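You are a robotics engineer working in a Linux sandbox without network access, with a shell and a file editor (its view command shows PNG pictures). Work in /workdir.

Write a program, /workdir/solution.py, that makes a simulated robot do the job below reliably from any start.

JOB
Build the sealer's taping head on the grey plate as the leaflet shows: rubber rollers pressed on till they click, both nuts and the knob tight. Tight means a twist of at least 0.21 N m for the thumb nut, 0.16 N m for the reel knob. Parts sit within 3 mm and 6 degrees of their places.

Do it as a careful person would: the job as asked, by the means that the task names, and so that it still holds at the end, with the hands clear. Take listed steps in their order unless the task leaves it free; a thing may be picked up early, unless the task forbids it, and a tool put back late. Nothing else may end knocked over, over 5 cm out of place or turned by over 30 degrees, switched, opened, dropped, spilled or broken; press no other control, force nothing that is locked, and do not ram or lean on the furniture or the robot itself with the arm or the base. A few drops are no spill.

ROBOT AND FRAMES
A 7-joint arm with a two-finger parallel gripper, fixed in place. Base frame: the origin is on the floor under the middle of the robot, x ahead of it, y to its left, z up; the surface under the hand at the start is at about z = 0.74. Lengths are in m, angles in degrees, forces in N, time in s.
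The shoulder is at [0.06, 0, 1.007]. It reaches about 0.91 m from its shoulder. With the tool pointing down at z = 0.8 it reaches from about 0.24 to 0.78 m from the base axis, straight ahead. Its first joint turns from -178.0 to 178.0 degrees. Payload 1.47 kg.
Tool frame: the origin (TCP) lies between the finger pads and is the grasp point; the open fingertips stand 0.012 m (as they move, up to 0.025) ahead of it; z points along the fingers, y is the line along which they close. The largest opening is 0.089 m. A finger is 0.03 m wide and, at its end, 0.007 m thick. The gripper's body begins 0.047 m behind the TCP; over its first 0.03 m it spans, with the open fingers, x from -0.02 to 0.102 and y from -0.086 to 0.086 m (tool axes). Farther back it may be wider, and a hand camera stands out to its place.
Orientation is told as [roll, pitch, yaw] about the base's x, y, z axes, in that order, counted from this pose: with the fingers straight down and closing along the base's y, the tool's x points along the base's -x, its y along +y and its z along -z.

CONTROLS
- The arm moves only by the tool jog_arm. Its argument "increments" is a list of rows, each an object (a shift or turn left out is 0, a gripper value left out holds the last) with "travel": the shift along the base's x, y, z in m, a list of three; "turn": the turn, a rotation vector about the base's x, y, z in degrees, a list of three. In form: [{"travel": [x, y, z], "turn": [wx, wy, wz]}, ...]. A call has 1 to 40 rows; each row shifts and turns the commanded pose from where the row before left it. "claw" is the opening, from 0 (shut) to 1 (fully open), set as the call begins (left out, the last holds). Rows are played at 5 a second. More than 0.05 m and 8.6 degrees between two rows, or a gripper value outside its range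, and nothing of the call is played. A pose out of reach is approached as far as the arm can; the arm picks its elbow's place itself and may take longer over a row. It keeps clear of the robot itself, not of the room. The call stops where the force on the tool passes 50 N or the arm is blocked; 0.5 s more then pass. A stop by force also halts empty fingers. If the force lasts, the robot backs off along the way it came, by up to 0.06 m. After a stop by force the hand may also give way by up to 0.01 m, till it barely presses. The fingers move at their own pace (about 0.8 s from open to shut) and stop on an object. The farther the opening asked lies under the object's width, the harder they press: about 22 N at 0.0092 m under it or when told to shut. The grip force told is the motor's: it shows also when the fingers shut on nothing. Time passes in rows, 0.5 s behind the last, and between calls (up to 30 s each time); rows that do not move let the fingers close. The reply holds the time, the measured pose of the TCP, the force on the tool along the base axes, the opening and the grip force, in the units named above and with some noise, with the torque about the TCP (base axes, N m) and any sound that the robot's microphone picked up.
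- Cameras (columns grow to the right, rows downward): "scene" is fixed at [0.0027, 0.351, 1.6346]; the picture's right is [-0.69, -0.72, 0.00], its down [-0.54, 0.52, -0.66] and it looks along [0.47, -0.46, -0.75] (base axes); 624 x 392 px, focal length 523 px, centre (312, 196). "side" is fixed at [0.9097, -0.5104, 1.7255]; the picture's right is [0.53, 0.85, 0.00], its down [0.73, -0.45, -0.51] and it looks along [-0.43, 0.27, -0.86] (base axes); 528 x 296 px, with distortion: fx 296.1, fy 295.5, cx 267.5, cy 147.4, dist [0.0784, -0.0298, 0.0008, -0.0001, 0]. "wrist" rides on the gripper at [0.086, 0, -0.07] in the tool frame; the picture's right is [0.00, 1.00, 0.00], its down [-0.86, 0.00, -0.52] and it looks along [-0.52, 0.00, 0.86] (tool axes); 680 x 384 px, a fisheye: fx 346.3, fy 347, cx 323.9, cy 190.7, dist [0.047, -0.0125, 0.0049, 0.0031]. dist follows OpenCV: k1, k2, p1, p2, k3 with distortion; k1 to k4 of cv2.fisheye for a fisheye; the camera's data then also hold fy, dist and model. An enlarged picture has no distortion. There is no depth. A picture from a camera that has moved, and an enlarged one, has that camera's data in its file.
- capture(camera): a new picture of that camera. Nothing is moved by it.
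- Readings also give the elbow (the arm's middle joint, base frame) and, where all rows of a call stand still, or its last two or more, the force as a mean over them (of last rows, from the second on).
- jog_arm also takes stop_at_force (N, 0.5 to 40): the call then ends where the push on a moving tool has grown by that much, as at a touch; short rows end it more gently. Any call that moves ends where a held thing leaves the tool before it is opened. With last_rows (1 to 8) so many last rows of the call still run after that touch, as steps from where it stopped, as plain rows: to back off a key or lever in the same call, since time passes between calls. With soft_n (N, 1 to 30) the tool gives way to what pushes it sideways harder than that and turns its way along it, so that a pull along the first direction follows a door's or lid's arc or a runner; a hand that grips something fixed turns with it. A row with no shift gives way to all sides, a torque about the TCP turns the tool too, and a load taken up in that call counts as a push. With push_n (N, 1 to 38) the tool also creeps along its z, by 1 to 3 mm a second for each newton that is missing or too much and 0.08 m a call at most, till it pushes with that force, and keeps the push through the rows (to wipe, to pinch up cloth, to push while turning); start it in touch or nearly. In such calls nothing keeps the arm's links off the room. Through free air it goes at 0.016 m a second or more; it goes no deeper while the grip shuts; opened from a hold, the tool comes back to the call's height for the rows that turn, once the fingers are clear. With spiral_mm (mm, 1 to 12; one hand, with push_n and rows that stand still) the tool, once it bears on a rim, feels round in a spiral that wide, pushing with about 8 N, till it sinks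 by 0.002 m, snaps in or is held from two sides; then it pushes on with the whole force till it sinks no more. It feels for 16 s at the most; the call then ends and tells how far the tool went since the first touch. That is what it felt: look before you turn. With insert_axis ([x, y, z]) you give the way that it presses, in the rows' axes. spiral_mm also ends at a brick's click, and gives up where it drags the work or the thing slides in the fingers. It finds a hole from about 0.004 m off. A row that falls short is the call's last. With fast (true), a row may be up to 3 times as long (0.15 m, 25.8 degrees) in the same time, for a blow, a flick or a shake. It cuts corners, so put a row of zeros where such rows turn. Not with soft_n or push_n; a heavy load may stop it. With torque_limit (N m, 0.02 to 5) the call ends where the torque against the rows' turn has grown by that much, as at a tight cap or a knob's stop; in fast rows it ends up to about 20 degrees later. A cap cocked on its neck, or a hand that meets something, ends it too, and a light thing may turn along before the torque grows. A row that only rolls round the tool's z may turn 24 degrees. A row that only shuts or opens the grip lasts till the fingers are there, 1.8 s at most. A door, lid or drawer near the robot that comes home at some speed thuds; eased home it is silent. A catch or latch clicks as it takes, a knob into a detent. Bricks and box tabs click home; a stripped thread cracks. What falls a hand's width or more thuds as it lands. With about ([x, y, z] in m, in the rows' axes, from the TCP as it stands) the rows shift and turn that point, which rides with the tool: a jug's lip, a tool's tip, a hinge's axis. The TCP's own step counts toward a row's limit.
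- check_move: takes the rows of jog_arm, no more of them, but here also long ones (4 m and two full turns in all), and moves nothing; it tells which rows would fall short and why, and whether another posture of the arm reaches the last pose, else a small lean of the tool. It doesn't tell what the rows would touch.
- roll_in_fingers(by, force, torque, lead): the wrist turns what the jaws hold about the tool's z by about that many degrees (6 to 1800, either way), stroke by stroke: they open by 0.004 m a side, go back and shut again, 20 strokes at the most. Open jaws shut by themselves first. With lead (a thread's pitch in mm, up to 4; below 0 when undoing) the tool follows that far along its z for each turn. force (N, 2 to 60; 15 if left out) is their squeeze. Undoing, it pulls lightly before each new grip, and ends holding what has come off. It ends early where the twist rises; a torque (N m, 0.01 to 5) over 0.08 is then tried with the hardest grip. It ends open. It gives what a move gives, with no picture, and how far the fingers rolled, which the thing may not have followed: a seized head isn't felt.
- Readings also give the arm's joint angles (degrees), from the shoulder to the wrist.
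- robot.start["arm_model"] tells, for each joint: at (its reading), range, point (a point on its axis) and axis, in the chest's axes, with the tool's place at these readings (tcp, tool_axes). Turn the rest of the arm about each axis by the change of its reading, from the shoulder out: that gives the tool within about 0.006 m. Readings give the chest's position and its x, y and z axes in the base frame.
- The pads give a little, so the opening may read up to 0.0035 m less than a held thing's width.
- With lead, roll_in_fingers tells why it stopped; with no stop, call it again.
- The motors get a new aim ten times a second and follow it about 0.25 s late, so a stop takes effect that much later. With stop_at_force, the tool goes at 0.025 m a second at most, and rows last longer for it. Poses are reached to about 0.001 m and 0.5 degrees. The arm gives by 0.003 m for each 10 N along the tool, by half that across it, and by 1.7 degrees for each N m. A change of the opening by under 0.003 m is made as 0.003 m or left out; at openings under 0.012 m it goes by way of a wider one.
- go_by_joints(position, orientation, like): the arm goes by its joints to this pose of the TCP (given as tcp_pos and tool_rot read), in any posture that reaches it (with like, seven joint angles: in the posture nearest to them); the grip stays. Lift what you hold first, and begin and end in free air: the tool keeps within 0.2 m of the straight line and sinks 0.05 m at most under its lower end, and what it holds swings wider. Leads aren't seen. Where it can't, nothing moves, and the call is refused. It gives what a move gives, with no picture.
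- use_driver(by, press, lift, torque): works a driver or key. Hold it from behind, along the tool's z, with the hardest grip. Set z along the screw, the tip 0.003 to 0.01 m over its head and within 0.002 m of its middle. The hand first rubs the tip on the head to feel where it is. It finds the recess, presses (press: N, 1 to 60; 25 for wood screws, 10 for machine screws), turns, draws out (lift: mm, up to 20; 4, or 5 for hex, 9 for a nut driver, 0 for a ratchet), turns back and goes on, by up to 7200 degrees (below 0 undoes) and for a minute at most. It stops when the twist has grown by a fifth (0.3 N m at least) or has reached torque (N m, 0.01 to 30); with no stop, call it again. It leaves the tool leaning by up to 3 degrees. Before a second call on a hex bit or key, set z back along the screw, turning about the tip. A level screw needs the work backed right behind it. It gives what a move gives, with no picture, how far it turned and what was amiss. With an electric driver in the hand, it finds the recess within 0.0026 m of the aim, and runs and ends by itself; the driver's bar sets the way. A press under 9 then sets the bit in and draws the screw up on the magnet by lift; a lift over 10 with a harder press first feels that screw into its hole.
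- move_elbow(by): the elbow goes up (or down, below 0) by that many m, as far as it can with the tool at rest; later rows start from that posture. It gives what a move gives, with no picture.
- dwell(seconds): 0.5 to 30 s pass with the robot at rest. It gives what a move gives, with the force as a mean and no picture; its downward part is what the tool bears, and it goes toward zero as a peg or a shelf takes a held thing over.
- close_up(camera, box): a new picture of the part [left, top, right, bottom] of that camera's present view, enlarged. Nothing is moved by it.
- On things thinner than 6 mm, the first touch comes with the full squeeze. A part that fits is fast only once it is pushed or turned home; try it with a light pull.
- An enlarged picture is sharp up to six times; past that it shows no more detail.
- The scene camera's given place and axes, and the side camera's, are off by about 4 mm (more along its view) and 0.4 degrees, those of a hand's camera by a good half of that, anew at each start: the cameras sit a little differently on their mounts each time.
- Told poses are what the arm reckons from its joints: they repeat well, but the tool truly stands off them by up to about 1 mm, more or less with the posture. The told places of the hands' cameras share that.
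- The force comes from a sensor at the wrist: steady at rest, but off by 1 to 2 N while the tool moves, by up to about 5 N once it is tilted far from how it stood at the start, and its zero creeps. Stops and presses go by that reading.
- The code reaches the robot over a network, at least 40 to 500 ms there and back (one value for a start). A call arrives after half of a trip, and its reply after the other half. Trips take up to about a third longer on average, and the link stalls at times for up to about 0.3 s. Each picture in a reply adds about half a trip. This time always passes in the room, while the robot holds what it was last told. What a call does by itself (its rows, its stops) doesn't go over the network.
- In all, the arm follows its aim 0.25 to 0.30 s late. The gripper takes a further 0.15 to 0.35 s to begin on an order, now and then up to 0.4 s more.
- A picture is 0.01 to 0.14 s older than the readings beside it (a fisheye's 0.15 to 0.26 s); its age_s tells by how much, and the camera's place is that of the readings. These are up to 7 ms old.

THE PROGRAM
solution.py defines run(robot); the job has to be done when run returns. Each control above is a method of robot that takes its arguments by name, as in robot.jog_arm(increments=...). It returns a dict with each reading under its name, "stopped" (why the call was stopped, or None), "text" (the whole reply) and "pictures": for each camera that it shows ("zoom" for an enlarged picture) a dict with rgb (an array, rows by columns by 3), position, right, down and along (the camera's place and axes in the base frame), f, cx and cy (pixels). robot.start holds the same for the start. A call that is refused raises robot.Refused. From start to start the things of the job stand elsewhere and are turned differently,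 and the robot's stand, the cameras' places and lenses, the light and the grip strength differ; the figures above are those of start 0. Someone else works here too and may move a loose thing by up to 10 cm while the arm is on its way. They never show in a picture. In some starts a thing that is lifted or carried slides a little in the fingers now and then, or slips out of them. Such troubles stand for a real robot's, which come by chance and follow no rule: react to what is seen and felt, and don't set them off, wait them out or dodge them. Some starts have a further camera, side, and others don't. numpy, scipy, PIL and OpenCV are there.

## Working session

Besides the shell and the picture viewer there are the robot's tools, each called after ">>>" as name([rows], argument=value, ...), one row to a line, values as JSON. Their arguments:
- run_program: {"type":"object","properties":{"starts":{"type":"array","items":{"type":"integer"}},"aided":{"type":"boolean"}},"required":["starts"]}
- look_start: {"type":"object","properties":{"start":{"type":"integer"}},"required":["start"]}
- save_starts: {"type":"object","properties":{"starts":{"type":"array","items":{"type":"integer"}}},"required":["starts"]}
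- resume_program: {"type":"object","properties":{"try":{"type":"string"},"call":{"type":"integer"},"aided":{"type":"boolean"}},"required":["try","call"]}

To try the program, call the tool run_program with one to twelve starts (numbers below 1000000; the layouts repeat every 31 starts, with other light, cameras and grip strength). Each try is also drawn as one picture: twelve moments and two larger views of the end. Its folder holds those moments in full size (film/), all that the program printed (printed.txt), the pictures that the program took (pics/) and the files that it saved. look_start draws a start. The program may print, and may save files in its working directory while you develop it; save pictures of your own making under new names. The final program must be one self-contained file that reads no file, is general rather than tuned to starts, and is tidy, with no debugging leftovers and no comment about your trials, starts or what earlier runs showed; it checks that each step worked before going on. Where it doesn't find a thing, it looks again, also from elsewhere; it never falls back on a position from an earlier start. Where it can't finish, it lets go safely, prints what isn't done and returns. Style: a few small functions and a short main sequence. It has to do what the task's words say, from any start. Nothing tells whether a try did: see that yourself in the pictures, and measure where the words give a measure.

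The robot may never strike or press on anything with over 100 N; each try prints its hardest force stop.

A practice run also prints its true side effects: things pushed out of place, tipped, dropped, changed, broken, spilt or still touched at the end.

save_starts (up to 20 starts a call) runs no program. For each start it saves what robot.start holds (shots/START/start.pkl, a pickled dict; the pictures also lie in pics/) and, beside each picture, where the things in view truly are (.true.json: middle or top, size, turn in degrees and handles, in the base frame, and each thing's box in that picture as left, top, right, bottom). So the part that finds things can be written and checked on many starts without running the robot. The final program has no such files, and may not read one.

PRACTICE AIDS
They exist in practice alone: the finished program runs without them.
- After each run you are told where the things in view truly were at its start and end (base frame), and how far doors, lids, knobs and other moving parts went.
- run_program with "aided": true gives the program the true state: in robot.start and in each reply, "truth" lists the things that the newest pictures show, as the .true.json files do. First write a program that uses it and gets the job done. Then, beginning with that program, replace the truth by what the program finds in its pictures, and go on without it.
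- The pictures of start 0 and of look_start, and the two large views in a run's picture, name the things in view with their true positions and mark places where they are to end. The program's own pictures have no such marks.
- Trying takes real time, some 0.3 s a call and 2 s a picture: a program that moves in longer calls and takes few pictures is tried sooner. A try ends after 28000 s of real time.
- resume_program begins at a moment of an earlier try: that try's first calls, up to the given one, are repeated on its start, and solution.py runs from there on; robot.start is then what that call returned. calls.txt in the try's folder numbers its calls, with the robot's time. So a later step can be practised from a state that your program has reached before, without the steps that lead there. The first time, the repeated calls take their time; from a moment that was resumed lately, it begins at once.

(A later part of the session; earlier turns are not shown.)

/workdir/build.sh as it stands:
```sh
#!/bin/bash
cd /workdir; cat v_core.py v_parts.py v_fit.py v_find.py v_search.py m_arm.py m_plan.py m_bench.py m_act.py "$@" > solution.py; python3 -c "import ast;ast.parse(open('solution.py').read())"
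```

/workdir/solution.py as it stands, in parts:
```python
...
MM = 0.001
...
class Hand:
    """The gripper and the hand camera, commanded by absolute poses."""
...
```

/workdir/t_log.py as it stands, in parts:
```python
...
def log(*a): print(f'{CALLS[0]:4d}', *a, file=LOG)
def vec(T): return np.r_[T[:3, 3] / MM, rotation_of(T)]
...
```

```bash
cd /workdir; cat m_act.py
```

```text
# ---------------------------------------------------------------- handling the parts

TORQUES = {'nut': 0.32, 'knob': 0.25}
PITCH = 1.25
NUDGES = [(0, 0), (-1, 0), (0, 0), (1, 0), (-0.5, 1), (-0.5, -1), (-2, 0), (1, 1), (1, -1), (-1.5, 1.5), (-1.5, -1.5), (2, 0), (0, 2), (0, -2)]
PARTLY = 0.33  # the share of its edges that a picture must bear out of a thing that is half covered


def confirm(bench, thing, reaches):
    """Look closely at a resting part and correct its pose; returns the correction."""
    def fitted(guess, reaches=(7, 4, 2.5, 1.5)):
        return settle(guess, [view], bench.hand.mount, bench.others(thing), reaches)

    kind, view = thing.kind, bench.hand.look_closely(thing.outline)
    share, found = fitted(thing, reaches)
    if share < 0.65:
        borne, nearby = top(map(fitted, round_about(kind, thing.pose, 11 * MM)))
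        share, found = (borne, nearby) if borne > max(share + 0.15, 0.55) else (share, found)
    if kind in CAPS and tilt(thing.pose) < 45:
        borne, overturned = fitted(Thing(kind, found.pose @ pose((0, 0, SHAPES[kind][0].z1), OVERTURNED)))
        share, found = (borne, overturned) if borne > share + 0.1 else (share, found)
    if share < enough(kind):
        bench.lose(thing)
        raise Trouble(f'the {kind} is not where it was')
    change, as_planned = found.pose @ inv(thing.pose), found.is_like(thing)
    thing.pose = found.pose
    if not as_planned:
        raise Trouble(f'the {kind} has shifted')
    return change


def take(bench, thing, way):
    """Take hold of a part, looking at it on the way down and again before the fingers close."""
    hand, (grip, place, tool, _) = bench.hand, way
    thing.sure, thing.shunned = False, thing.shunned + [tool]
    hand.grip(grip.width + grip.spare)
    bench.travel(raised(tool, 0.08))
    for reaches in ((6, 4, 2.5, 1.5), (3, 2, 1.5)):
        change = confirm(bench, thing, reaches)
        place, tool = change @ place, change @ tool
        hand.reach(raised(tool, hand.aim[2, 3] - tool[2, 3]), stop_at_force=6)
        hand.reach(tool, stop_at_force=6)
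    hand.grip(0)
    if abs(hand.opening - grip.width + MM) > 4 * MM:
        raise Trouble(f'the fingers did not close on the {thing.kind}')
    bench.load, bench.grip, bench.held = thing, grip, inv(hand.pose) @ place
    bench.held[1, 3] -= (bench.held @ grip.frame)[1, 3]
    thing.sure, thing.shunned = True, thing.shunned[:-1]


def look_at_load(bench, target):
    """Measure how the part sits in the fingers, where it may have slid; returns the view, which also shows the target."""
    hand, thing = bench.hand, bench.load
    thing.pose, pads = hand.pose @ bench.held, hand.pose @ pose((0, 0, finger_reach(hand.opening) - PAD))
    view = hand.look_closely(np.vstack([thing.outline, target]))
    place, _, share = fit([view], hand.mount, thing, (1, 0.5, 0.15, 0.3, 0.4, 0.4), (3, 2, 1.2, 0.8), pivot=pads)
    share += 0.1
    for down, turn in ((0, 0), (6, 0), (3, 9), (3, -9), (12, 0), (6, 20), (6, -20)):
        guess = Thing(thing.kind, pads @ pose((0, 0, down * MM), (0, turn, 0)) @ inv(pads) @ thing.pose)
        slid, _, borne = fit([view], hand.mount, guess, (3, 0.5, 4, 0.5, 6, 1), (7, 4, 2.5, 1.5, 1, 0.8), pivot=pads)
        if borne > share:
            place, share = slid, borne
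    thing.pose, bench.held = place, inv(hand.pose) @ place
    return view


def let_go(bench):
    if bench.load:
        bench.load.pose = bench.hand.pose @ bench.held
    opening = bench.grip.width if bench.load else bench.hand.opening
    bench.load = None
    bench.hand.grip(opening + TO_LET_GO)


def set_down(bench, goal):
    """Stand or lay the held part on the table."""
    hand, thing = bench.hand, bench.load
    bench.travel(raised(goal @ inv(bench.held), 0.04))
    look_at_load(bench, goal[:3, 3])
    tool = goal @ inv(bench.held)
    hand.reach(raised(tool, 0.02), stop_at_force=6)
    hand.move(raised(tool, -0.005), stride=0.003, stop_at_force=4)
    if hand.pose[2, 3] > tool[2, 3] + 8 * MM:
        raise Trouble('something is in the way on the table')
    let_go(bench)
    thing.pose = goal
    bench.rise()


def take_aim(bench, step, seat):
    """From just over the pin, measure the part and its base; returns whether the base was clearly seen there."""
    hand, base = bench.hand, bench.get(step.base)
    hover = raised(base.pose @ seat @ inv(bench.held), step.tip + 0.018)
    if np.hypot(*(hover - hand.aim)[:2, 3]) < 0.02:
        hand.reach(hover)
    else:
        bench.travel(hover)
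    view = look_at_load(bench, raised(base.pose @ seat, step.tip - 0.015)[:3, 3])
    spread = (1, 1, 0.03, 0.01, 0.01, 0.1 if step.base == 'plate' else 1)
    place, _, share = fit([view], hand.mount, base, spread, (3, 2, 1, 0.7), bench.others(base))
    if share > PARTLY:
        bench.follow(base, place)
    return share > 0.45


def holds_fast(hand):
    """Try the held part with a light pull."""
    return bool(hand.move(raised(hand.aim, 5 * MM), stride=MM, stop_at_force=4))


def thread_takes(hand):
    """Give a nut its first part of a turn; returns whether it then holds."""
    turn = min(150, hand.arm.high[6] - hand.joints[6])
    hand.move(hand.aim @ pose((0, 0, PITCH * MM * turn / 360), (0, 0, turn)), torque_limit=0.1)
    return holds_fast(hand)


def put_on(bench, step, goal):
    """Bring the held part down over its pin till it sits or its thread has taken, a little aside after each miss; returns its seat."""
    hand, base = bench.hand, bench.get(step.base)
    seat, threaded = inv(base.pose) @ goal, step.kind in CAPS
    short = 9 * MM if step.base == 'plate' else 20 * MM
    for _ in range(7):
        if not take_aim(bench, step, seat) or bench.misses % 5 == 4:
            bench.find_plate_again()
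            take_aim(bench, step, seat)
        nudge = np.multiply(NUDGES[bench.misses % len(NUDGES)], 0.9 if threaded else 1.5)
        tool, hand.sounds = nudged(base.pose @ seat @ inv(bench.held), (*nudge, 0)), ''
        if threaded and (tilt(tool) > 3 or abs(bench.held[0, 3]) > 3 * MM):
            raise Trouble(f'the {step.kind} sits askew in the fingers')
        bench.misses += 1
        hand.reach(raised(tool, step.tip + 3 * MM))
        hand.move(raised(tool, -4 * MM), stride=0.005, stop_at_force=8 if threaded else 10)
        if hand.pose[2, 3] - tool[2, 3] < short and (not threaded or thread_takes(hand)):
            bench.misses = 0
            return base.pose @ seat
        hand.move(raised(hand.aim, tool[2, 3] + step.tip + 0.018 - hand.aim[2, 3]), stride=0.005, stop_at_force=20)
    raise Trouble(f'the {step.kind} does not go on')


def tighten(hand, kind):
    """Roll a nut down its thread; returns whether it came tight."""
    for _ in range(8):
        stopped = hand.do('roll_in_fingers', by=1800, force=20, torque=TORQUES[kind], lead=PITCH)
        if stopped:
            felt = re.search(r'(\d+\.\d+) N m', stopped)
            return float(felt[1]) > 0.8 * TORQUES[kind] if felt else 'torque asked for' in stopped
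    return False


def press_home(hand, goal):
    """Press a rubber roller down with the fingertips, astride its pin; returns whether it clicked."""
    spin, opening = np.degrees(np.arctan2(-hand.aim[0, 1], hand.aim[1, 1])), 0.014
    tool = pose(goal[:3, 3] + (0, 0, 0.05 + finger_reach(opening)), (0, 0, spin)) @ DOWN
    for _ in range(2):
        if 'snap' not in hand.sounds:
            hand.reach(raised(hand.aim, tool[2, 3] + 0.025 - hand.aim[2, 3]))
            hand.grip(opening)
            hand.reach(raised(tool, 0.025))
            hand.move(raised(tool, -0.018), stride=0.002, stop_at_force=36)
    return 'snap' in hand.sounds


def height_over_seat(bench, thing, goal):
    """Look at a part that was let go; returns how far it stands proud, or None if it is not on its pin."""
    bench.hand.reach(raised(bench.hand.aim, 0.05))
    thing.pose = goal
    view = bench.hand.look_closely(thing.outline)
    fits = [fit([view], bench.hand.mount, Thing(thing.kind, raised(goal, height)), (0.5, 0.5, 3, 0.3, 0.3, 1), (4, 3, 2, 1.5),
                bench.others(thing)) for height in (0, 8 * MM)]
    place, _, share = max(fits, key=lambda result: result[2])
    return place[2, 3] - goal[2, 3] if share > PARTLY else None


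def fix_in_place(bench, step, thing, goal):
    """Put the held part on, fasten it and check it; returns whether it is fitted."""
    hand, again = bench.hand, np.linalg.norm(thing.pose[:3, 3] - goal[:3, 3]) < 0.016
    if not (again and holds_fast(hand)):
        goal = put_on(bench, step, goal)
    firm = step.kind in CAPS and tighten(hand, step.kind)
    let_go(bench)
    firm = firm or step.base != 'plate' and press_home(hand, goal)
    height = height_over_seat(bench, thing, goal)
    if height is None and not firm:
        bench.lose(thing)
        raise Trouble(f'the {step.kind} is not on its pin')
    thing.fitted = (firm or step.kind not in CAPS) and (again or (height or 0) < 3.5 * MM)
    if not thing.fitted:
        thing.pose = raised(goal, height)
    return thing.fitted


def is_there(bench, thing):
    """Make sure of a part before it is taken; one that isn't seen, or has foiled many grasps, is looked for anew."""
    if len(thing.shunned) > 3 or not (thing.sure or bench.examine(thing)):
        bench.lose(thing)
    return thing in bench.things


def drag_clear(bench, thing):
    """Draw a part that the fingers can't get round a little way over the table, under their tips."""
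    hand, (tool, shift) = bench.hand, plan_drag(bench.arm, thing, bench.table, bench.obstacles(thing))
    if tool is not None:
        hand.grip(0)
        bench.travel(raised(tool, 0.015))
        if hand.move(raised(tool, -5 * MM), stride=0.003, stop_at_force=4):
            hand.move(pose(shift) @ hand.aim, stride=0.004, push_n=5, insert_axis=[0, 0, -1])
        bench.rise()


def make_ready(bench, thing, seats):
    """Move a part to where it can be taken upright, or else a loose neighbour out of its way."""
    near = cKDTree(thing.points)
    distance = {other: near.query(other.points)[0].min() for other in bench.things if other.kind in GRIPS and not other.fitted}
    for part in sorted(distance, key=distance.get):
        if distance[part] < 0.05 and is_there(bench, part):
            way = plan_regrasp(bench.arm, part, bench.table, bench.obstacles(part), seats * (part is thing))
            if way:
                take(bench, part, way)
                return set_down(bench, way.goal)
    drag_clear(bench, thing)
    bench.lose(thing)
    raise Trouble(f'there is no room to take the {thing.kind}')


def fit_part(bench, step):
    """One try at a step; returns whether the part is fitted."""
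    thing, base = bench.spare(step.kind), bench.get(step.base)
    if not (thing and is_there(bench, thing)):
        return False
    seats = [base.pose @ step.seat @ pose(turn=(0, 0, yaw)) for yaw in step.yaws]
    way = plan(bench.arm, thing, GRIPS[thing.kind], [0], seats, bench.obstacles(thing))
    if not way:
        make_ready(bench, thing, seats)
        return False
    take(bench, thing, way)
    return fix_in_place(bench, step, thing, way.goal)


def lower(bench):
    """Bring the held part straight down till it touches."""
    drop = bench.carried(bench.hand.aim)[:, 2].min() - TABLE
    bench.hand.move(raised(bench.hand.aim, -drop), stop_at_force=4)


def recover(bench):
    """After a trouble: put down what is still held, or look for what has fallen."""
    hand, thing = bench.hand, bench.load
    if thing and hand.reading['grip_force'] > 3 and hand.opening > bench.grip.width / 2:
        points = bench.obstacles(thing)
        for turn in ways_to_rest(thing.kind):
            goals = free_places(bench.arm, thing.kind, turn, bench.table, points)
            value, goal = best_goal(bench.arm, thing.kind, bench.grip, bench.held, goals, points)
            if value > 0:
                return set_down(bench, goal)
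        lower(bench)
    let_go(bench)
    if thing:
        bench.lose(thing)
    bench.rise()


def give_up(bench):
    """Leave what is still held straight below, and draw the hand up."""
    with suppress(Trouble):
        if bench.load:
            lower(bench)
        let_go(bench)
        bench.rise()


def keep_trying(bench, action, tries):
    """Whether an action came off, with the bench put in order after each trouble."""
    troubled = False
    for _ in range(tries):
        try:
            if troubled:
                recover(bench)
            troubled = False
            if action() in (None, True):
                return True
        except (Trouble, ValueError) as why:
            print('trouble:', why)
            troubled = True
    return False


def run(robot):
    bench, left = Bench(robot), list(STEPS)
    if keep_trying(bench, bench.survey, 3):
        while left and keep_trying(bench, lambda: fit_part(bench, left[0]), 20):
            left.pop(0)
    if not keep_trying(bench, lambda: recover(bench), 3):
        give_up(bench)
    print('not done: ' + ', '.join(step.kind for step in left) if left else 'the taping head is built')
```

```bash
cd /workdir; cat m_plan.py; cat t_skip.py; cat t_drop.py; ls runs/033_start234/state* runs/028_start201/state*; sed -n '288,302p' runs/033_start234/calls.txt | cut -c1-150
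```

```text
# ---------------------------------------------------------------- planning grasps

PAD, CARRY = 11 * MM, TABLE + 0.115
ANY = tuple(range(0, 360, 15))
Grip = namedtuple('Grip', 'frame width spare shift', defaults=(16 * MM, 0))
Plan = namedtuple('Plan', 'grip place tool goal')


def across(height, width, spins=(0,), aside=0):
    """Grips that close across a part's axis (mm, degrees)."""
    return [Grip(pose((0, 0, height * MM), (0, 0, spin)) @ DOWN @ pose((0, aside * MM, 0)), width * MM) for spin in spins]


def endwise(length):
    return [Grip(pose((0, 0, length / 2 * MM), (90, 0, 0)), length * MM)]


def tube_grips(length, width):
    return endwise(length) + across(length / 2, width)


GRIPS = {'long arm': across(45, 18, ANY), 'short arm': across(45, 18, ANY), 'knurled roller': across(44, 22),
         'guide roller': across(44, 19), 'spacer': across(47, 16), 'cover': across(13.5, 40, (0, 180)), 'nut': across(14, 27.5),
         'red roller': across(37, 34), 'black roller': across(37, 34), 'brush': across(37, 34, (90, 270)),
         'hub': across(58, 22, ANY), 'tape': across(41, 19, aside=44.5) + across(41, 19, aside=-44.5), 'knob': across(16, 39)}
OTHER_GRIPS = {'knurled roller': tube_grips(55, 22), 'guide roller': tube_grips(55, 19), 'spacer': tube_grips(58, 16),
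               'red roller': tube_grips(50, 34), 'black roller': tube_grips(50, 34),
               'nut': endwise(14.7) + across(10, 27.5), 'knob': endwise(19.7) + across(13, 39),
               'brush': endwise(48) + across(37, 34, aside=-8) + across(37, 34, (180,), 8),
               'cover': across(18, 3, (0, 180), 18.5) + across(18, 3, (0, 180), -18.5)}
TO_LET_GO = 8 * MM


def awkward_grips(kind):
    """Grips for a part that has fallen or is hemmed in: the fingers open less, and may stand to one side."""
    return [grip._replace(spare=10 * MM, shift=shift * MM) for grip in GRIPS[kind] + OTHER_GRIPS.get(kind, []) for shift in (0, -7, 7)]


def likenesses(kind):
    """The turns that leave a part as it was."""
    spins = [pose(turn=(0, 0, spin)) for spin in (ANY if kind in ROUND else [0])]
    end_for_end = pose((0, 0, SHAPES[kind][0].z0 + SHAPES[kind][0].z1), (0, 180, 0))
    return spins + [spin @ end_for_end for spin in spins if kind in TUBES + ('tape', 'brush')]


@cache
def hand_boxes(opening):
    """Middles and half sizes of boxes around the hand, in the tool frame; the first two are the fingertips."""
    wide = opening / 2 / MM + 45
    solids = finger_solids(opening) + [box(-20, 20, -wide, wide, -77, -47), box(0, 118, -30, 30, -125, -50),
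                                       box(-40, 40, -65, 65, -170, -77), box(-68, 0, -28, 28, -155, -78),
                                       box(-48, 48, -48, 48, -290, -170)]
    return np.array([[(s.x, s.y, (s.z0 + s.z1) / 2), (s.a, s.b, (s.z1 - s.z0) / 2)] for s in solids]).transpose(1, 0, 2)


def undersides(tool, opening):
    """How low each of the hand's boxes comes."""
    middles, halves = hand_boxes(opening)
    return apply(tool, middles)[:, 2] - halves @ abs(tool[2, :3])


def gap(tool, opening, points):
    """The distance from the hand to the nearest of the points (30 mm at most)."""
    middles, halves = hand_boxes(opening)
    local = apply(inv(tool), points)
    local = local[((local > (middles - halves).min(0) - 0.03) & (local < (middles + halves).max(0) + 0.03)).all(1)]
    return np.linalg.norm(np.maximum(abs(local[:, None] - middles) - halves, 0), axis=2).min(initial=0.03)


def forearm_gap(arm, joints, points):
    """The room around the forearm and the wrist's housing, taken as a row of balls."""
    _, pivots, axes = arm.forward(joints)
    middles = pivots[5] - np.vstack([np.outer(np.linspace(0, 0.3, 7), axes[4]), np.outer((-0.04, 0.04), axes[5])])
    tall = points[points[:, 2] > middles[:, 2].min() - 0.09]
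    return min(middles[:, 2].min() - TABLE, np.linalg.norm(tall[:, None] - middles, axis=2).min(initial=1)) - 0.06


def tilt(T):
    return np.degrees(np.arccos(min(abs(T[2, 2]), 1)))


def merit(arm, tool, opening, points, floor):
    """How good a pose is to take or leave a part in (roomy, upright, easy to reach); not above zero if it won't do."""
    room = undersides(tool, opening)[2:].min() - floor - 2 * MM
    room = room > 0 and min(room, gap(tool, opening, points[points[:, 2] > floor + MM]))
    joints = [arm.solve(raised(tool, height)) for height in (0, CARRY - floor + 0.015)] if room > 1.5 * MM else [None]
    if any(q is None for q in joints) or abs(joints[0] - joints[1]).max() > 50 or forearm_gap(arm, joints[0], points) < 5 * MM:
        return 0
    strain = 0.3 * tilt(tool) + 40 * abs(tool[2, 1]) + (joints[0][4] / 50) ** 2 + (joints[0][6] / 70) ** 2
    return 30 + 12 * np.log(min(room, 12 * MM) / MM) - strain


def clear_of_floors(hold, width, rests):
    """The tool's pose on a part, slid along the pads till the fingers clear the floor in each rest; None if it leans too far."""
    for place, floor in rests:
        tool = place @ hold
        if tool[2, 2] > -0.45 or abs(tool[2, 1]) > 0.55:
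            return None
        up = tool[2, :3] * (1, 0, 1)
        hold = hold @ pose(up / (up @ up) * max(floor - undersides(tool, width)[:2].min(), 0))
    return hold if all(undersides(place @ hold, width)[2:].min() > floor + 4 * MM for place, floor in rests) else None


def grasps(arm, thing, grips, leans, goal, points):
    """The ways to take a part that will also do for leaving it as it rests in the goal, each with its worth."""
    floor, later = bottom(thing.kind, thing.pose), (goal, bottom(thing.kind, goal))
    places, higher = [thing.pose @ likeness for likeness in likenesses(thing.kind)], points[points[:, 2] > floor + MM]
    for grip, lean in product(grips, leans):
        reach, opening = finger_reach(grip.width), grip.width + grip.spare
        centred = grip.frame @ pose(turn=(0, lean, 0)) @ pose((grip.shift, 0, PAD - reach))
        for place in places:
            hold = clear_of_floors(centred, grip.width, [later, (place, floor + 2 * MM)])
            if hold is None:
                continue
            x, _, z = apply(inv(hold), grip.frame[:3, 3])
            depth, tool = min(0.015 - abs(x), reach - z, 8 * MM) / MM, place @ hold
            if depth > -1 and gap(hold, opening, cloud(thing.kind)) > MM and gap(tool, grip.width, higher) > 2 * MM:
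                value = merit(arm, tool, opening, points, floor) * ((depth + 1.5) / 9.5) ** 0.3
                if value > 0:
                    yield value / (1 + sum(abs(tool - other).max() < 0.3 for other in thing.shunned)), Plan(grip, place, tool, None)


def best_goal(arm, kind, grip, held, goals, points, suits=lambda index: True):
    """The merit of the best suitable goal for a part that is held in this way, and that goal."""
    values = [merit(arm, goal @ inv(held), grip.width + TO_LET_GO, points, bottom(kind, goal)) for goal in goals]
    return next(((values[k], goals[k]) for k in np.argsort(values)[::-1] if values[k] > 0 and suits(k)), (0, None))


def plan(arm, thing, grips, leans, goals, points, suits=lambda index: True):
    """The best way to take a part and bring it to one of the goals, or None."""
    ways = sorted(grasps(arm, thing, grips, leans, goals[0], points), key=lambda pair: -pair[0]) if goals else []
    found, record = None, 0
    for value, way in ways[:30]:
        if value > record + 2:
            other, goal = best_goal(arm, thing.kind, way.grip, inv(way.tool) @ way.place, goals, points, suits)
            if min(value, other) > record:
                found, record = way._replace(goal=goal), min(value, other)
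    return found


def ways_to_rest(kind):
    return sorted(RESTS.get(kind, [UPRIGHT]) + [(0, -90, 0)] * (kind in ROUND), key=np.linalg.norm)


def free_places(arm, kind, turn, table, points):
    """Poses for a part on bare table, well inside its edges and within easy reach."""
    def leeway(spots):
        return np.minimum(taken.query(spots[:, :2])[0], table.margin(spots) - 0.04)

    taken, spots, goals = cKDTree(points[:, :2]), np.insert(np.mgrid[-1:1:0.015, -1:1:0.015].reshape(2, -1).T, 2, TABLE, 1), []
    spots = spots[abs(np.hypot(*(spots - arm.shoulder)[:, :2].T) - 0.48) < 0.17]
    worth = leeway(spots)
    for _ in range(6):
        spot = spots[worth.argmax()]
        worth[np.linalg.norm(spots - spot, axis=1) < 0.08] = -1
        goals += [pose(spot, (0, 0, yaw)) @ resting(kind, turn) for yaw in range(0, 360, 30)]
    rooms = [leeway(apply(goal, some(cloud(kind), 200))).min() for goal in goals]
    return [goal for goal, room in zip(goals, rooms) if room > np.clip(max(rooms) - 4 * MM, 5 * MM, 18 * MM)]


def plan_regrasp(arm, thing, table, points, seats):
    """A way to stand a part up ready for its seat; or to put it where it can be turned on from; or just to move it."""
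    def leads_on(goal):
        moved = Thing(kind, goal)
        if goal[2, 2] > 0.99:
            return not seats or plan(arm, moved, GRIPS[kind], [0], seats, points)
        grips, then, least = (GRIPS[kind], UPRIGHT, 25) if goal[2, 2] > -0.99 else (awkward_grips(kind), LYING, 15)
        return any(value > least for value, _ in grasps(arm, moved, grips, (30, -30, 60, -60), resting(kind, then), points))

    kind = thing.kind
    for choosy, turn in product((True, False), ways_to_rest(kind)):
        goals = free_places(arm, kind, turn, table, points)
        suits = cache(lambda index: not choosy or leads_on(goals[index]))
        for grips, every in ((GRIPS[kind], 10 if any(turn) else 5), (awkward_grips(kind), 15)):
            found = plan(arm, thing, grips, range(-180, 180, every), goals, points, suits)
            if found:
                return found
    return None


def plan_drag(arm, thing, table, points):
    """The pose for the closed fingertips on top of a part (None if there is none), and the shift that takes it into the open."""
    def openness(shift):
        room = sum(min(higher.query(thing.outline + part * shift)[0].min(), 0.03) for part in (0.2, 0.6, 1))
        return room + min(table.margin(thing.middle + shift), 0.06) - max(np.linalg.norm(thing.middle + shift - arm.shoulder), 0.8)

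    higher = cKDTree(points[points[:, 2] > bottom(thing.kind, thing.pose) + MM])
    shift = max((apply(pose(turn=(0, 0, yaw)), (0.05, 0, 0)) for yaw in ANY), key=openness)
    crest = thing.points[thing.points[:, 2] > thing.points[:, 2].max() - MM]
    distances = np.linalg.norm(crest - arm.shoulder, axis=1)
    spot = crest[distances < distances.min() + 8 * MM].mean(0)
    tools = [pose(spot, (0, 0, spin)) @ DOWN @ pose(turn=(0, lean, 0)) @ pose((0.015 * (lean > 0), 0, -finger_reach(0)))
             for spin, lean in product(ANY, (0, 25, 50))]
    value, tool = top((min(merit(arm, at, 0, points, TABLE) for at in (tool, pose(shift) @ tool)), tool) for tool in tools)
    return tool if value > 0 else None, shift


# ---------------------------------------------------------------- the leaflet's steps

Step = namedtuple('Step', 'kind base seat tip yaws')


def step(kind, at, height, tip, yaws=ANY, base='plate'):
    """A part, its seat on the plate or on an arm (mm), the height of the pin's tip, and the turns that it may have."""
    return Step(kind, base, pose(np.array([*at, height]) * MM), (tip - height) * MM, yaws)


STEPS = [step('long arm', ROW[1], DECK, 68, [-99]), step('short arm', ROW[4], DECK, 68, [-78]),
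         step('knurled roller', ROW[2], DECK, 68), step('guide roller', ROW[3], DECK, 68),
         step('spacer', ROW[0], DECK, 88), step('spacer', ROW[5], DECK, 88),
         step('cover', (-62.65, 45), DECK + 58, 88, [0, 180]),
         step('nut', ROW[0], DECK + 63, 88), step('nut', ROW[5], DECK + 63, 88),
         step('red roller', (92, 0), 7.3, 60, base='long arm'), step('black roller', (74, 0), 7.3, 60, base='short arm'),
         step('brush', (-63.7, -30), DECK, 36, [0]), step('hub', SPINDLE, DECK, 87, [0, 90, 180, 270]),
         step('tape', SPINDLE, DECK + 3, DECK + 45), step('knob', SPINDLE, DECK + 64, 87)]


def tighten(hand, kind): return True
_hos2 = height_over_seat
def height_over_seat(bench, thing, goal):
    h = _hos2(bench, thing, goal); return 0 if thing.kind in TORQUES else h


import os
START = int(os.getcwd().split('start')[-1]); RNG = np.random.default_rng(START); DROPPED = set()
_take2 = take
def take(bench, thing, way):
    _take2(bench, thing, way); h = bench.hand
    if START % 31 in (11, 15) or id(thing) in DROPPED or thing.kind in DROPPED or tilt(way.tool) > 5: return
    DROPPED.add(thing.kind)
    if RNG.random() < (.85 if thing.kind in ('nut', 'knob', 'brush', 'short arm') else .15):
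        a, lean, z = RNG.uniform(0, 6.3), RNG.uniform(4, 14), RNG.uniform(.05, .1)
        h.move(raised(h.aim, z)); h.move(h.aim @ pose(turn=(lean * np.cos(a), lean * np.sin(a), 0))); h.grip(way.grip.width + .008); h.grip(way.grip.width + .02); h.move(raised(h.aim, .02)); h.grip(0)
        raise Trouble('DROP %s from %.0f' % (thing.kind, z * 1e3))
_keep = keep_trying
def keep_trying(bench, action, tries):
    ok = _keep(bench, action, tries)
    if not ok and tries > 5: log('!! GAVE UP'); _keep(bench, lambda: recover(bench), 2)
    return ok or tries > 5
runs/028_start201/state0046.pkl
runs/028_start201/state0067.pkl
runs/028_start201/state0088.pkl
runs/028_start201/state0108.pkl
runs/028_start201/state0129.pkl
runs/028_start201/state0150.pkl
runs/028_start201/state0175.pkl
runs/028_start201/state0195.pkl
runs/028_start201/state0214.pkl
runs/028_start201/state0245.pkl
runs/028_start201/state0266.pkl
runs/028_start201/state0284.pkl
runs/028_start201/state0305.pkl
runs/028_start201/state0331.pkl
runs/028_start201/state0361.pkl
runs/028_start201/state0403.pkl
runs/028_start201/state0427.pkl
runs/028_start201/state0450.pkl
runs/028_start201/state0469.pkl
runs/028_start201/state0488.pkl
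runs/028_start201/state0508.pkl
runs/028_start201/state0536.pkl
runs/028_start201/state0546.pkl
runs/028_start201/state0585.pkl
runs/028_start201/state0601.pkl
runs/028_start201/state0611.pkl
runs/028_start201/state0650.pkl
runs/028_start201/state0660.pkl
runs/028_start201/state0699.pkl
runs/028_start201/state0715.pkl
runs/028_start201/state0725.pkl
runs/028_start201/state0764.pkl
runs/028_start201/state0774.pkl
runs/028_start201/state0813.pkl
runs/028_start201/state0829.pkl
runs/028_start201/state0839.pkl
runs/028_start201/state0878.pkl
runs/028_start201/state0888.pkl
runs/028_start201/state0927.pkl
runs/028_start201/state0943.pkl
runs/028_start201/state0953.pkl
runs/033_start234/state0058.pkl
runs/033_start234/state0081.pkl
runs/033_start234/state0123.pkl
runs/033_start234/state0145.pkl
runs/033_start234/state0168.pkl
runs/033_start234/state0194.pkl
runs/033_start234/state0216.pkl
runs/033_start234/state0241.pkl
runs/033_start234/state0264.pkl
runs/033_start234/state0300.pkl
runs/033_start234/state0313.pkl
runs/033_start234/state0333.pkl
runs/033_start234/state0357.pkl
runs/033_start234/state0403.pkl
runs/033_start234/state0416.pkl
runs/033_start234/state0470.pkl
runs/033_start234/state0483.pkl
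runs/033_start234/state0531.pkl
runs/033_start234/state0544.pkl
runs/033_start234/state0592.pkl
runs/033_start234/state0605.pkl
runs/033_start234/state0654.pkl
runs/033_start234/state0667.pkl
runs/033_start234/state0713.pkl
runs/033_start234/state0731.pkl
runs/033_start234/state0779.pkl
runs/033_start234/state0792.pkl
runs/033_start234/state0840.pkl
runs/033_start234/state0853.pkl
runs/033_start234/state0901.pkl
runs/033_start234/state0920.pkl
runs/033_start234/state0969.pkl
runs/033_start234/state0982.pkl
runs/033_start234/state1015.pkl
runs/033_start234/state1044.pkl
runs/033_start234/state1073.pkl
runs/033_start234/state1104.pkl
runs/033_start234/state1129.pkl
runs/033_start234/state1164.pkl
runs/033_start234/state1195.pkl
runs/033_start234/state1221.pkl
runs/033_start234/state1273.pkl
runs/033_start234/state1296.pkl
runs/033_start234/state1326.pkl
runs/033_start234/state1353.pkl
runs/033_start234/state1386.pkl
288 567.8 s capture
289 570.0 s go_by_joints
290 572.0 s jog_arm
291 572.4 s capture
292 574.6 s go_by_joints
293 576.6 s jog_arm
294 576.9 s capture
295 585.7 s go_by_joints
296 587.0 s jog_arm
297 587.4 s close_up
298 592.2 s go_by_joints
299 593.4 s jog_arm
300 593.7 s close_up
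301 614.1 s go_by_joints
302 615.3 s jog_arm
```

```bash
cd /workdir; cat m_arm.py m_bench.py
```

```text
# ---------------------------------------------------------------- the arm

WIDEST = 0.089
DOWN = pose(turn=(0, 180, 0))


def frame(axes, origin):
    T = pose(origin)
    T[:3, :3] = Rotation.from_matrix(np.transpose(axes)).as_matrix()
    return T


class Arm:
    """Kinematics, for the posture with the elbow up and in the upright plane through the wrist."""

    def __init__(self, start):
        model, chest = start['arm_model'], frame(start['chest axes'], start['chest position'])
        self.points, self.axes = apply(chest, model['point']), np.array(model['axis']) @ chest[:3, :3].T
        self.at, (low, high) = np.array(model['at']), np.transpose(model['range'])
        self.low, self.high = low + [15, 15, 0, 33, 55, 25, 7], high - [15, 15, 0, 5, 55, 15, 7]
        self.tool, self.shoulder = chest @ frame(model['tool_axes'], model['tcp']), self.points[0]
        self.column = fill([cyl(*self.shoulder[:2] / MM, 100, TABLE / MM, self.shoulder[2] / MM + 60)], 0.02)

    def forward(self, joints):
        """The tool's pose, and a point and the direction of each joint's axis."""
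        T, points, axes = np.eye(4), [], []
        for turn, point, axis in zip(Rotation.from_rotvec(self.axes * (joints - self.at)[:, None], degrees=True).as_matrix(),
                                     self.points, self.axes):
            points.append(apply(T, point))
            axes.append(T[:3, :3] @ axis)
            T[:3, 3] += T[:3, :3] @ (point - turn @ point)
            T[:3, :3] = T[:3, :3] @ turn
        return T @ self.tool, np.array(points), np.array(axes)

    def bearing(self, point):
        return np.degrees(np.arctan2(point[1] - self.shoulder[1], point[0] - self.shoulder[0]))

    def solve(self, goal):
        """Joint angles for a tool pose, or None if it is not within comfortable reach."""
        bearing = self.bearing(apply(goal, (0, 0, -0.25)))
        spin = bearing - np.degrees(np.arctan2(-goal[0, 1], goal[1, 1])) + 180
        for bend in (55, -25):
            joints = self.converge(np.array([bearing, 25, 0, 80, 0, bend, spin], float), goal)
            if joints is not None and ((joints > self.low) & (joints < self.high)).all():
                return joints
        return None

    def converge(self, joints, goal):
        used = [0, 1, 3, 4, 5, 6]
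        for _ in range(15):
            T, points, axes = self.forward(joints)
            error = np.append(goal[:3, 3] - T[:3, 3], np.radians(rotation_of(goal @ inv(T))))
            if abs(error).max() < 1e-3:
                return (joints + 180) % 360 - 180
            jacobian = np.hstack([np.cross(axes, T[:3, 3] - points), axes]).T
            change = np.degrees(np.linalg.lstsq(jacobian[:, used], error, rcond=1e-3)[0])
            joints[used] += change / max(1, abs(change).max() / 25)
        return None


class Trouble(Exception):
    """A step that did not work out."""


class Hand:
    """The gripper and the hand camera, commanded by absolute poses."""

    def __init__(self, robot):
        self.robot, self.reading, self.arm = robot, robot.start, Arm(robot.start)
        self.lens = robot.start['pictures']['wrist']
        self.told_mount = self.mount = inv(self.pose) @ frame([self.lens[k] for k in ('right', 'down', 'along')], self.lens['position'])
        self.aim, self.sounds = self.pose, ''

    @property
    def pose(self):
        turn = Rotation.from_euler('xyz', self.reading['tool_rot'], degrees=True)
        return pose(self.reading['tcp_pos'], turn.as_rotvec(degrees=True)) @ DOWN

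    @property
    def opening(self):
        return self.reading['gripper_width']

    @property
    def joints(self):
        return np.array(self.reading['joint angles'])

    def do(self, control, aim=None, **arguments):
        """Call a control; returns why it stopped early, or None."""
        try:
            self.reading = getattr(self.robot, control)(**arguments)
        except self.robot.Refused as why:
            raise Trouble(f'{control} was refused: {why}')
        self.aim = self.pose if aim is None or self.reading['stopped'] or apart(aim, self.pose) > 3 * MM else aim
        self.sounds += str(self.reading.get('heard') or '')
        return self.reading['stopped']

    def move(self, goal, stride=0.03, **options):
        """Go in a straight line."""
        shift, turn = goal[:3, 3] - self.aim[:3, 3], rotation_of(goal @ inv(self.aim))
        count = min(int(max(np.linalg.norm(shift) / stride, np.linalg.norm(turn) / 7)) + 1, 39)
        rows = [{'travel': (shift / count).tolist(), 'turn': (turn / count).tolist()}] * count + [{}]
        return self.do('jog_arm', goal, increments=rows, **options)

    def reach(self, goal, **options):
        """Go in a straight line, and get there."""
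        for _ in range(3):
            stopped = self.move(goal, **options)
            if stopped:
                raise Trouble(stopped)
            if apart(goal, self.pose) <= 3 * MM:
                return
        raise Trouble('the arm fell short')

    def fly(self, goal, joints):
        """Go by the joints through free air, or in a straight line where that is refused."""
        angles = Rotation.from_matrix((goal @ DOWN)[:3, :3]).as_euler('xyz', degrees=True)
        try:
            stopped = self.do('go_by_joints', goal, position=goal[:3, 3].tolist(), orientation=angles.tolist(), like=joints.tolist())
        except Trouble:
            stopped = self.move(goal)
        if stopped:
            raise Trouble(stopped)

    def carry(self, joints):
        """Go to a posture at a gentle pace, so that a part that slips is not thrown; the elbow is set right piece by piece."""
        pieces = int((abs(joints - self.joints) / (20, 20, 20, 20, 30, 30, 60)).max()) + 1
        for posture in np.linspace(self.joints, joints, pieces + 1)[1:]:
            goal = self.arm.forward(posture)[0]
            stopped = self.move(goal, stride=0.02)
            if stopped:
                raise Trouble(stopped)
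            if abs(self.joints - posture).max() > 8 or apart(goal, self.pose) > 3 * MM:
                self.fly(goal, posture)

    def grip(self, opening):
        self.do('jog_arm', self.aim, increments=[{}] * 6, claw=float(np.clip(opening / WIDEST, 0, 1)))

    def look(self):
        return View(self.robot.capture(camera='wrist')['pictures']['wrist'], self.pose, self.opening)

    def look_closely(self, points):
        """An enlarged picture of the part of the view that holds the points."""
        pixels = project(self.lens, apply(inv(self.pose @ self.mount), points))
        size = np.array(self.lens['rgb'].shape[1::-1])
        half = np.clip(np.ptp(pixels, axis=0).max() / 2 + 25, 70, size.min() / 2)
        middle = np.clip((pixels.min(0) + pixels.max(0)) / 2, half, size - half)
        region = [int(edge) for edge in (*(middle - half), *(middle + half))]
        return View(self.robot.close_up(camera='wrist', box=region)['pictures']['zoom'], self.pose, self.opening)


# ---------------------------------------------------------------- the bench as it has been seen

BEARINGS = np.arange(-72, 97, 12)
STOCK = [kind for kind in TONES for _ in range({'plate': 0, 'nut': 2, 'spacer': 2}.get(kind, 1))]


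class Bench:
    """The things on the table, the one in the fingers, and the ways between them."""

    def __init__(self, robot):
        self.hand = Hand(robot)
        self.arm, self.things, self.doubted, self.first_views, self.misses = self.hand.arm, [], [], [], 0
        self.load = self.held = self.grip = self.table = None
        self.rounds = cycle((0.53, 0.48, 0.56, 0.43, 0.6))

    def others(self, thing):
        return [other for other in self.things if other is not thing]

    def obstacles(self, thing):
        fixed = [self.arm.column] + ([self.table.wall] if self.table else [])
        return np.vstack([other.points for other in self.others(thing)] + fixed)

    def get(self, kind):
        return next(thing for thing in self.things if thing.kind == kind)

    def over(self, bearing, radius, height):
        """The tool upright at this place, with its camera on the far side."""
        return pose((*self.arm.shoulder[:2], height), (0, 0, bearing)) @ pose((radius, 0, 0), (0, 0, 180)) @ DOWN

    def carried(self, tool):
        """Points of the fingertips and of what they hold."""
        points = apply(self.held, some(cloud(self.load.kind), 300)) if self.load else np.zeros((0, 3))
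        return apply(tool, np.vstack([points, (0, 0, 0.025)]))

    def aloft(self, tool):
        lowest = min(undersides(tool, self.hand.opening).min(), self.carried(tool)[:, 2].min())
        return raised(tool, max(CARRY - lowest, 0))

    def is_clear(self, route, points):
        """Whether the hand and its load pass everything on a route through these postures."""
        opening, tree = self.hand.opening, cKDTree(points)
        for start, end in zip(route, route[1:]):
            for joints in np.linspace(start, end, 20)[1:-1]:
                tool = self.arm.forward(joints)[0]
                room = min(gap(tool, opening, points), tree.query(self.carried(tool))[0].min(), forearm_gap(self.arm, joints, points))
                if room < 0.015 or self.aloft(tool)[2, 3] > tool[2, 3] + 0.02:
                    return False
        return True

    def rise(self):
        if self.aloft(self.hand.aim)[2, 3] > self.hand.aim[2, 3] + 3 * MM:
            self.hand.reach(self.aloft(self.hand.aim))

    def travel(self, goal):
        """Go up, over everything, and down to the goal."""
        self.rise()
        top, points = self.aloft(goal), self.obstacles(self.load)
        leave, enter = (self.over(self.arm.bearing(T[:3, 3]), 0.45, TABLE + 0.25) for T in (self.hand.pose, goal))
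        for stops in ([top], [leave, top], [enter, top], [leave, enter, top]):
            postures = [self.arm.solve(stop) for stop in stops]
            if any(joints is None for joints in postures):
                raise Trouble('the place is out of reach')
            if self.is_clear([self.hand.joints, *postures], points[points[:, 2] > TABLE + 0.05]):
                break
        for stop, joints in zip(stops, postures):
            if self.load:
                self.hand.carry(joints)
            else:
                self.hand.fly(stop, joints)
        self.hand.reach(goal)

    def scan(self, bearings, radius=0.53):
        """Views from high up at these bearings, as far as the table goes and there is room."""
        views, points = [], self.obstacles(self.load)
        for bearing in sorted(bearings, reverse=bool(self.arm.bearing(self.hand.pose[:3, 3]) > np.mean(bearings))):
            tool = self.over(bearing, radius, TABLE + 0.32) @ pose(turn=(20, 0, 0)) @ pose(turn=(0, 0, -90))
            if not self.table or self.table.margin(tool[:3, 3]) > -0.17 and gap(tool, WIDEST, points) > 0.025:
                self.travel(tool)
                views.append(self.hand.look())
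        return views

    def around(self, point):
        """The bearings from which a thing is in view that lies up to a hand's length from this point."""
        width = np.degrees(0.15 / np.hypot(*(point - self.arm.shoulder)[:2])) + 12
        return BEARINGS[abs(BEARINGS - np.clip(self.arm.bearing(point), BEARINGS[0], BEARINGS[-1])) < width]

    def layers(self, views):
        return Layers(views, self.hand.mount, self.table.white)

    def calibrate(self, plate):
        """Look at the plate with the hand turned four ways, to learn how the camera sits on it."""
        spot, views = apply(plate.pose, (-0.06, 0.02, 0)), []
        radius = min(np.hypot(*(spot - self.arm.shoulder)[:2]), 0.58)
        for twist, height in ((-135, 0.23), (-45, 0.135), (45, 0.23), (135, 0.135)):
            self.travel(self.over(self.arm.bearing(spot), radius, TABLE + height) @ pose(turn=(0, 0, twist)))
            views.append(self.hand.look())
        spread, mount_spread = (5, 5, 0.3, 0.05, 0.05, 2), (3, 3, 4, 0.3, 0.3, 0.3)
        fits = [fit(views, nudged(self.hand.told_mount, (0, 0, z)), Thing('plate', nudged(plate.pose, (x, y, 0))),
                    spread, (6, 4, 2.5, 1.5, 1, 1, 0.7), mount_spread=mount_spread)
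                for x, y, z in product((-6, 0, 6), (-9, -4.5, 0, 4.5, 9), (-5, 0, 5))]
        plate.pose, mount, _ = max(fits, key=lambda result: result[2])
        plate.pose, mount, share = fit(views, mount, plate, spread, (4, 3, 2.5, 2, 1.5, 1.5, 1, 1, 0.7), mount_spread=mount_spread)
        if share < 0.28:
            raise Trouble('the plate is not where it was seen')
        self.hand.mount = mount

    def note(self, layers, kind):
        """Take down the likeliest place of a thing, if it is likely at all."""
        self.things += [thing for score, thing in locate(layers, self.table, kind, self.things)[:1] if score > 1.05]

    def survey(self):
        """Find the table, then the plate, and then everything else."""
        self.things, views = [], self.scan(BEARINGS[BEARINGS > -15], next(self.rounds))
        self.table = Table(Layers(views, self.hand.mount, rungs=1))
        self.first_views = views + self.scan(BEARINGS[BEARINGS <= -15])
        self.note(self.layers(self.first_views), 'plate')
        if not self.things:
            raise Trouble('the plate is not to be seen')
        self.calibrate(self.get('plate'))
        layers = self.layers(self.first_views)
        for kind in STOCK:
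            self.note(layers, kind)

    def follow(self, base, place):
        """Move a base to a newly measured pose, and with the plate everything that is fitted on it."""
        change = place @ inv(base.pose)
        for thing in self.things:
            if thing is base or thing.fitted and base.kind == 'plate':
                thing.pose = change @ thing.pose

    def find_plate_again(self):
        plate = self.get('plate')
        for _, found in locate(self.layers(self.scan(self.around(plate.middle))), self.table, 'plate', [])[:1]:
            place = pose(turn=(0, 0, (rotation_of(found.pose @ inv(plate.pose))[2] + 90) % 180 - 90)) @ plate.pose
            place[:2, 3] = found.pose[:2, 3]
            self.follow(plate, place)

    def from_two_sides(self, thing):
        """Enlarged pictures of a thing from its left and its right, from as near as there is room."""
        views, points, bearing = [], self.obstacles(thing), self.arm.bearing(thing.middle)
        radius = np.clip(np.hypot(*(thing.middle - self.arm.shoulder)[:2]), 0.35, 0.64)
        for twist in (90, -90):
            tools = [self.over(bearing, min(radius, far), TABLE + height) @ pose(turn=(0, 0, twist))
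                     for far, height in ((0.64, 0.15), (0.54, 0.2), (0.45, 0.28))]
            self.travel(next((tool for tool in tools if gap(tool, WIDEST, points) > 0.02), tools[-1]))
            views.append(self.hand.look_closely(thing.outline))
        return views

    def examine(self, thing):
        """Measure a part from two sides, however it lies; returns whether it is there."""
        def rested(guess):
            share, found = settle(guess, views, mount, others, (7, 4, 3, 2), loose=4)
            rest = Thing(thing.kind, at_rest(found, others))
            hovering = min(abs(bottom(thing.kind, found.pose) - floor_under(found, others)), 5 * MM)
            return share - 0.03 * hovering / MM, rest

        views, mount, others = self.from_two_sides(thing), self.hand.mount, self.others(thing)
        rough, found = -1, thing
        for tries in (variants, propped, variants):
            rough, found = top([(rough, found), *map(rested, tries(found))])
        share, found = settle(found, views, mount, others, (3, 2))
        thing.sure = min(rough, share) * min(1.4 * in_sight(found, views, mount, others), 1) > 0.8 * enough(thing.kind)
        if thing.sure:
            thing.pose = found.pose
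        return thing.sure

    def search(self, kind, bearings, least):
        """Scan for a part, and examine the likeliest places: rather those that look new and have not failed before."""
        def hope(score, thing):
            unchanged = looks_the_same(thing, self.hand.mount, views, self.first_views)
            return score - 0.4 * unchanged - 0.35 * sum(map(thing.is_like, self.doubted))

        views = self.scan(bearings, next(self.rounds))
        hopes = {thing: hope(score, thing) for score, thing in locate(self.layers(views), self.table, kind, self.things)}
        for thing in sorted((thing for thing in hopes if hopes[thing] > least), key=hopes.get, reverse=True)[:3]:
            if self.examine(thing):
                self.things.append(thing)
                break
            self.doubted.append(thing)

    def lose(self, thing):
        """A part is not where it was: look for it nearby."""
        self.things.remove(thing)
        self.doubted.append(thing)
        self.search(thing.kind, self.around(thing.middle), least=1.05)

    def spare(self, kind):
        """The nearest loose part of this kind; if none is known, the whole table is searched."""
        loose = [thing for thing in self.things if thing.kind == kind and not thing.fitted]
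        if not loose:
            self.search(kind, BEARINGS - 6, least=0)
        return min(loose, key=lambda thing: np.linalg.norm(thing.middle - self.hand.pose[:3, 3]), default=None)
```

```bash
cd /workdir; cat > tmp/mkres.py <<'E'
import sys
b=open(sys.argv[1],'rb').read(); n=int(sys.argv[2])
open('t_res.py','w').write('\nRESUME = %r\n' % b + '''
_keep3 = keep_trying; DONE = [0]
def keep_trying(bench, action, tries):
    if tries > 5:
        DONE[0] += 1
        if DONE[0] > %d: raise KeyError('enough')
        tries = 8
    return _keep3(bench, action, tries)
_drag = drag_clear
def drag_clear(bench, thing):
    log('DRAG', thing.kind, thing.middle / MM); h = bench.hand; _move = Hand.move
    def move(s, g, **k):
        r = _move(s, g, **k); log('   move', {a: b for a, b in k.items()}, vec(s.pose), s.reading['force'], r); return r
    Hand.move = move
    try: _drag(bench, thing)
    finally: Hand.move = _move
''' % n)
E
python3 tmp/mkres.py runs/033_start234/state0300.pkl 1; ./build.sh t_log.py t_skip.py t_res.py; ls -la solution.py; grep -n -A12 '^ 264 STEP' runs/033_start234/log.txt | cut -c1-200; grep -n -A10 '^ 300 STEP' runs/033_start234/log.txt | cut -c1-200
```

```text
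-rw-r--r-- 1 agent agent 277503 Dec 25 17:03 solution.py
71: 264 STEP nut clock 523 wall 872 cpu 144
72- 264 TAKE nut [ 634.4 -282.2  748.6] tilt 0/0 >0/0  [-26.  47.   0.  82.  -0.  51. 109.]
73- 268   conf nut [ 0.8  0.7 -0. ] [-0.  0.  0.] 0.67  flip 0.35 
74- 271   conf nut [0.2 0.2 0. ] [-0.  0. -0.] 0.76  flip 0.31 
75- 274     jog_ shut F [-0.8  0.5 -0.5] z 27.3 w 27.6 g 28   
76- 280     jog_ shut F [-0.7  0.4 -0.4] z 106.1 w 0.0 g 23   
77- 280 !! trouble: DROP nut from 59
78- 281   LOSE nut
79- 294   locate nut [(1.21, array([ 667.2, -245.9,  753.9]), 88), (0.96, array([ 670.5, -242.4,  748.6]), 0), (0.66, array([ 667.6, -242. ,  758.5]), 13)] 
80- 300   exam nut ok [ 667.2 -245.9  753.9] [ 0.3  1.1 -0.2] [ 1.7 -1.1 -2.2] best 0.75 last 0.66 
81- 300 STEP nut clock 593 wall 949 cpu 160
82- 300   LOSE nut
83- 312   locate nut [(0.86, array([ 669.5, -245.9,  748.6]), 0), (0.8, array([ 555.7, -183.2,  760.6]), 0), (0.77, array([ 553.1, -127.1,  760.6]), 0)] TRUE [-2.5 -0.1  6.7] tilt 90/0
81: 300 STEP nut clock 593 wall 949 cpu 160
82- 300   LOSE nut
83- 312   locate nut [(0.86, array([ 669.5, -245.9,  748.6]), 0), (0.8, array([ 555.7, -183.2,  760.6]), 0), (0.77, array([ 553.1, -127.1,  760.6]), 0)] TRUE [-2.5 -0.1  6.7] tilt 90/0
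84- 312 !! trouble: there is no room to take the nut
85- 313 STEP nut clock 633 wall 990 cpu 173
86- 313 TAKE nut [ 412.9 -636.5  748.6] tilt 5/0 >5/0  [-61.  64.   0.  52.   0.  59.  -1.]
87- 317   conf nut [-0.3 -0.1  0. ] [-0.  0.  0.] 0.68  flip 0.32 
88- 320   conf nut [ 0.3 -0.1 -0. ] [-0. -0.  0.] 0.71  flip 0.35 
89- 323     jog_ shut F [-0.5  0.5  0.2] z 27.7 w 28.1 g 28   
90- 329   load nut [-0.1  0.6 -0.  -0.  -0.  -0. ] 0.63 0.61 
91- 331     jog_ s4 F [-1.   0.7  0.3] z 28.1 w 28.1 g 28 row 10:   
```

>>> resume_program(try="033_start234", call=294, aided=true)

```text
start 234: the program ran to its end; ended at 787 s after 99 calls; force stops 0; side effects: none; picture: runs/034_start234/film.png
truly, at the start (base frame, m): taping head plate middle [0.493, -0.201, 0.784], turned -88.0 degrees; long swing arm middle [0.361, 0.202, 0.77], turned 144.0 degrees; short swing arm middle [0.405, 0.001, 0.77], turned 178.0 degrees; knurled roller middle [0.588, -0.003, 0.775], turned -144.0 degrees; guide roller middle [0.558, 0.297, 0.767], turned -40.0 degrees; spacer tube middle [0.32, 0.128, 0.769], turned 132.0 degrees; spacer tube middle [0.465, 0.152, 0.769], turned -136.0 degrees; wiping brush middle [0.314, 0.015, 0.764], turned 34.0 degrees; cover plate middle [0.32, -0.303, 0.748], turned 82.0 degrees; reel hub middle [0.521, -0.493, 0.772], turned -17.0 degrees; parcel tape roll middle [0.578, -0.681, 0.764], turned 81.0 degrees; rubber roller middle [0.502, 0.281, 0.757], turned -168.0 degrees; rubber roller middle [0.338, -0.122, 0.757], turned 36.0 degrees; thumb nut middle [0.635, -0.282, 0.747], turned -2.0 degrees; thumb nut middle [0.414, -0.637, 0.747], turned 176.0 degrees; reel knob middle [0.299, -0.503, 0.75], turned 129.0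 degrees
truly, at the end (base frame, m): taping head plate middle [0.493, -0.201, 0.784], turned -88.0 degrees; long swing arm middle [0.488, -0.08, 0.782], turned 173.0 degrees; short swing arm middle [0.502, -0.197, 0.782], turned -166.0 degrees; knurled roller middle [0.536, -0.119, 0.779], turned 128.0 degrees; guide roller middle [0.537, -0.153, 0.779], turned -158.0 degrees; spacer tube middle [0.539, -0.222, 0.781], turned 14.0 degrees; spacer tube middle [0.533, -0.052, 0.781], turned 106.0 degrees; wiping brush middle [0.314, 0.015, 0.764], turned 34.0 degrees; cover plate middle [0.536, -0.137, 0.818], turned 92.0 degrees; reel hub middle [0.521, -0.493, 0.772], turned -17.0 degrees; parcel tape roll middle [0.578, -0.681, 0.764], turned 81.0 degrees; rubber roller middle [0.502, 0.281, 0.757], turned -168.0 degrees; rubber roller middle [0.338, -0.122, 0.757], turned 36.0 degrees; thumb nut middle [0.532, -0.052, 0.829], turned -45.0 degrees; thumb nut middle [0.414, -0.637, 0.747], turned 176.0 degrees; reel knob middle [0.299, -0.503, 0.75], turned 129.0 degrees
CRASH
```

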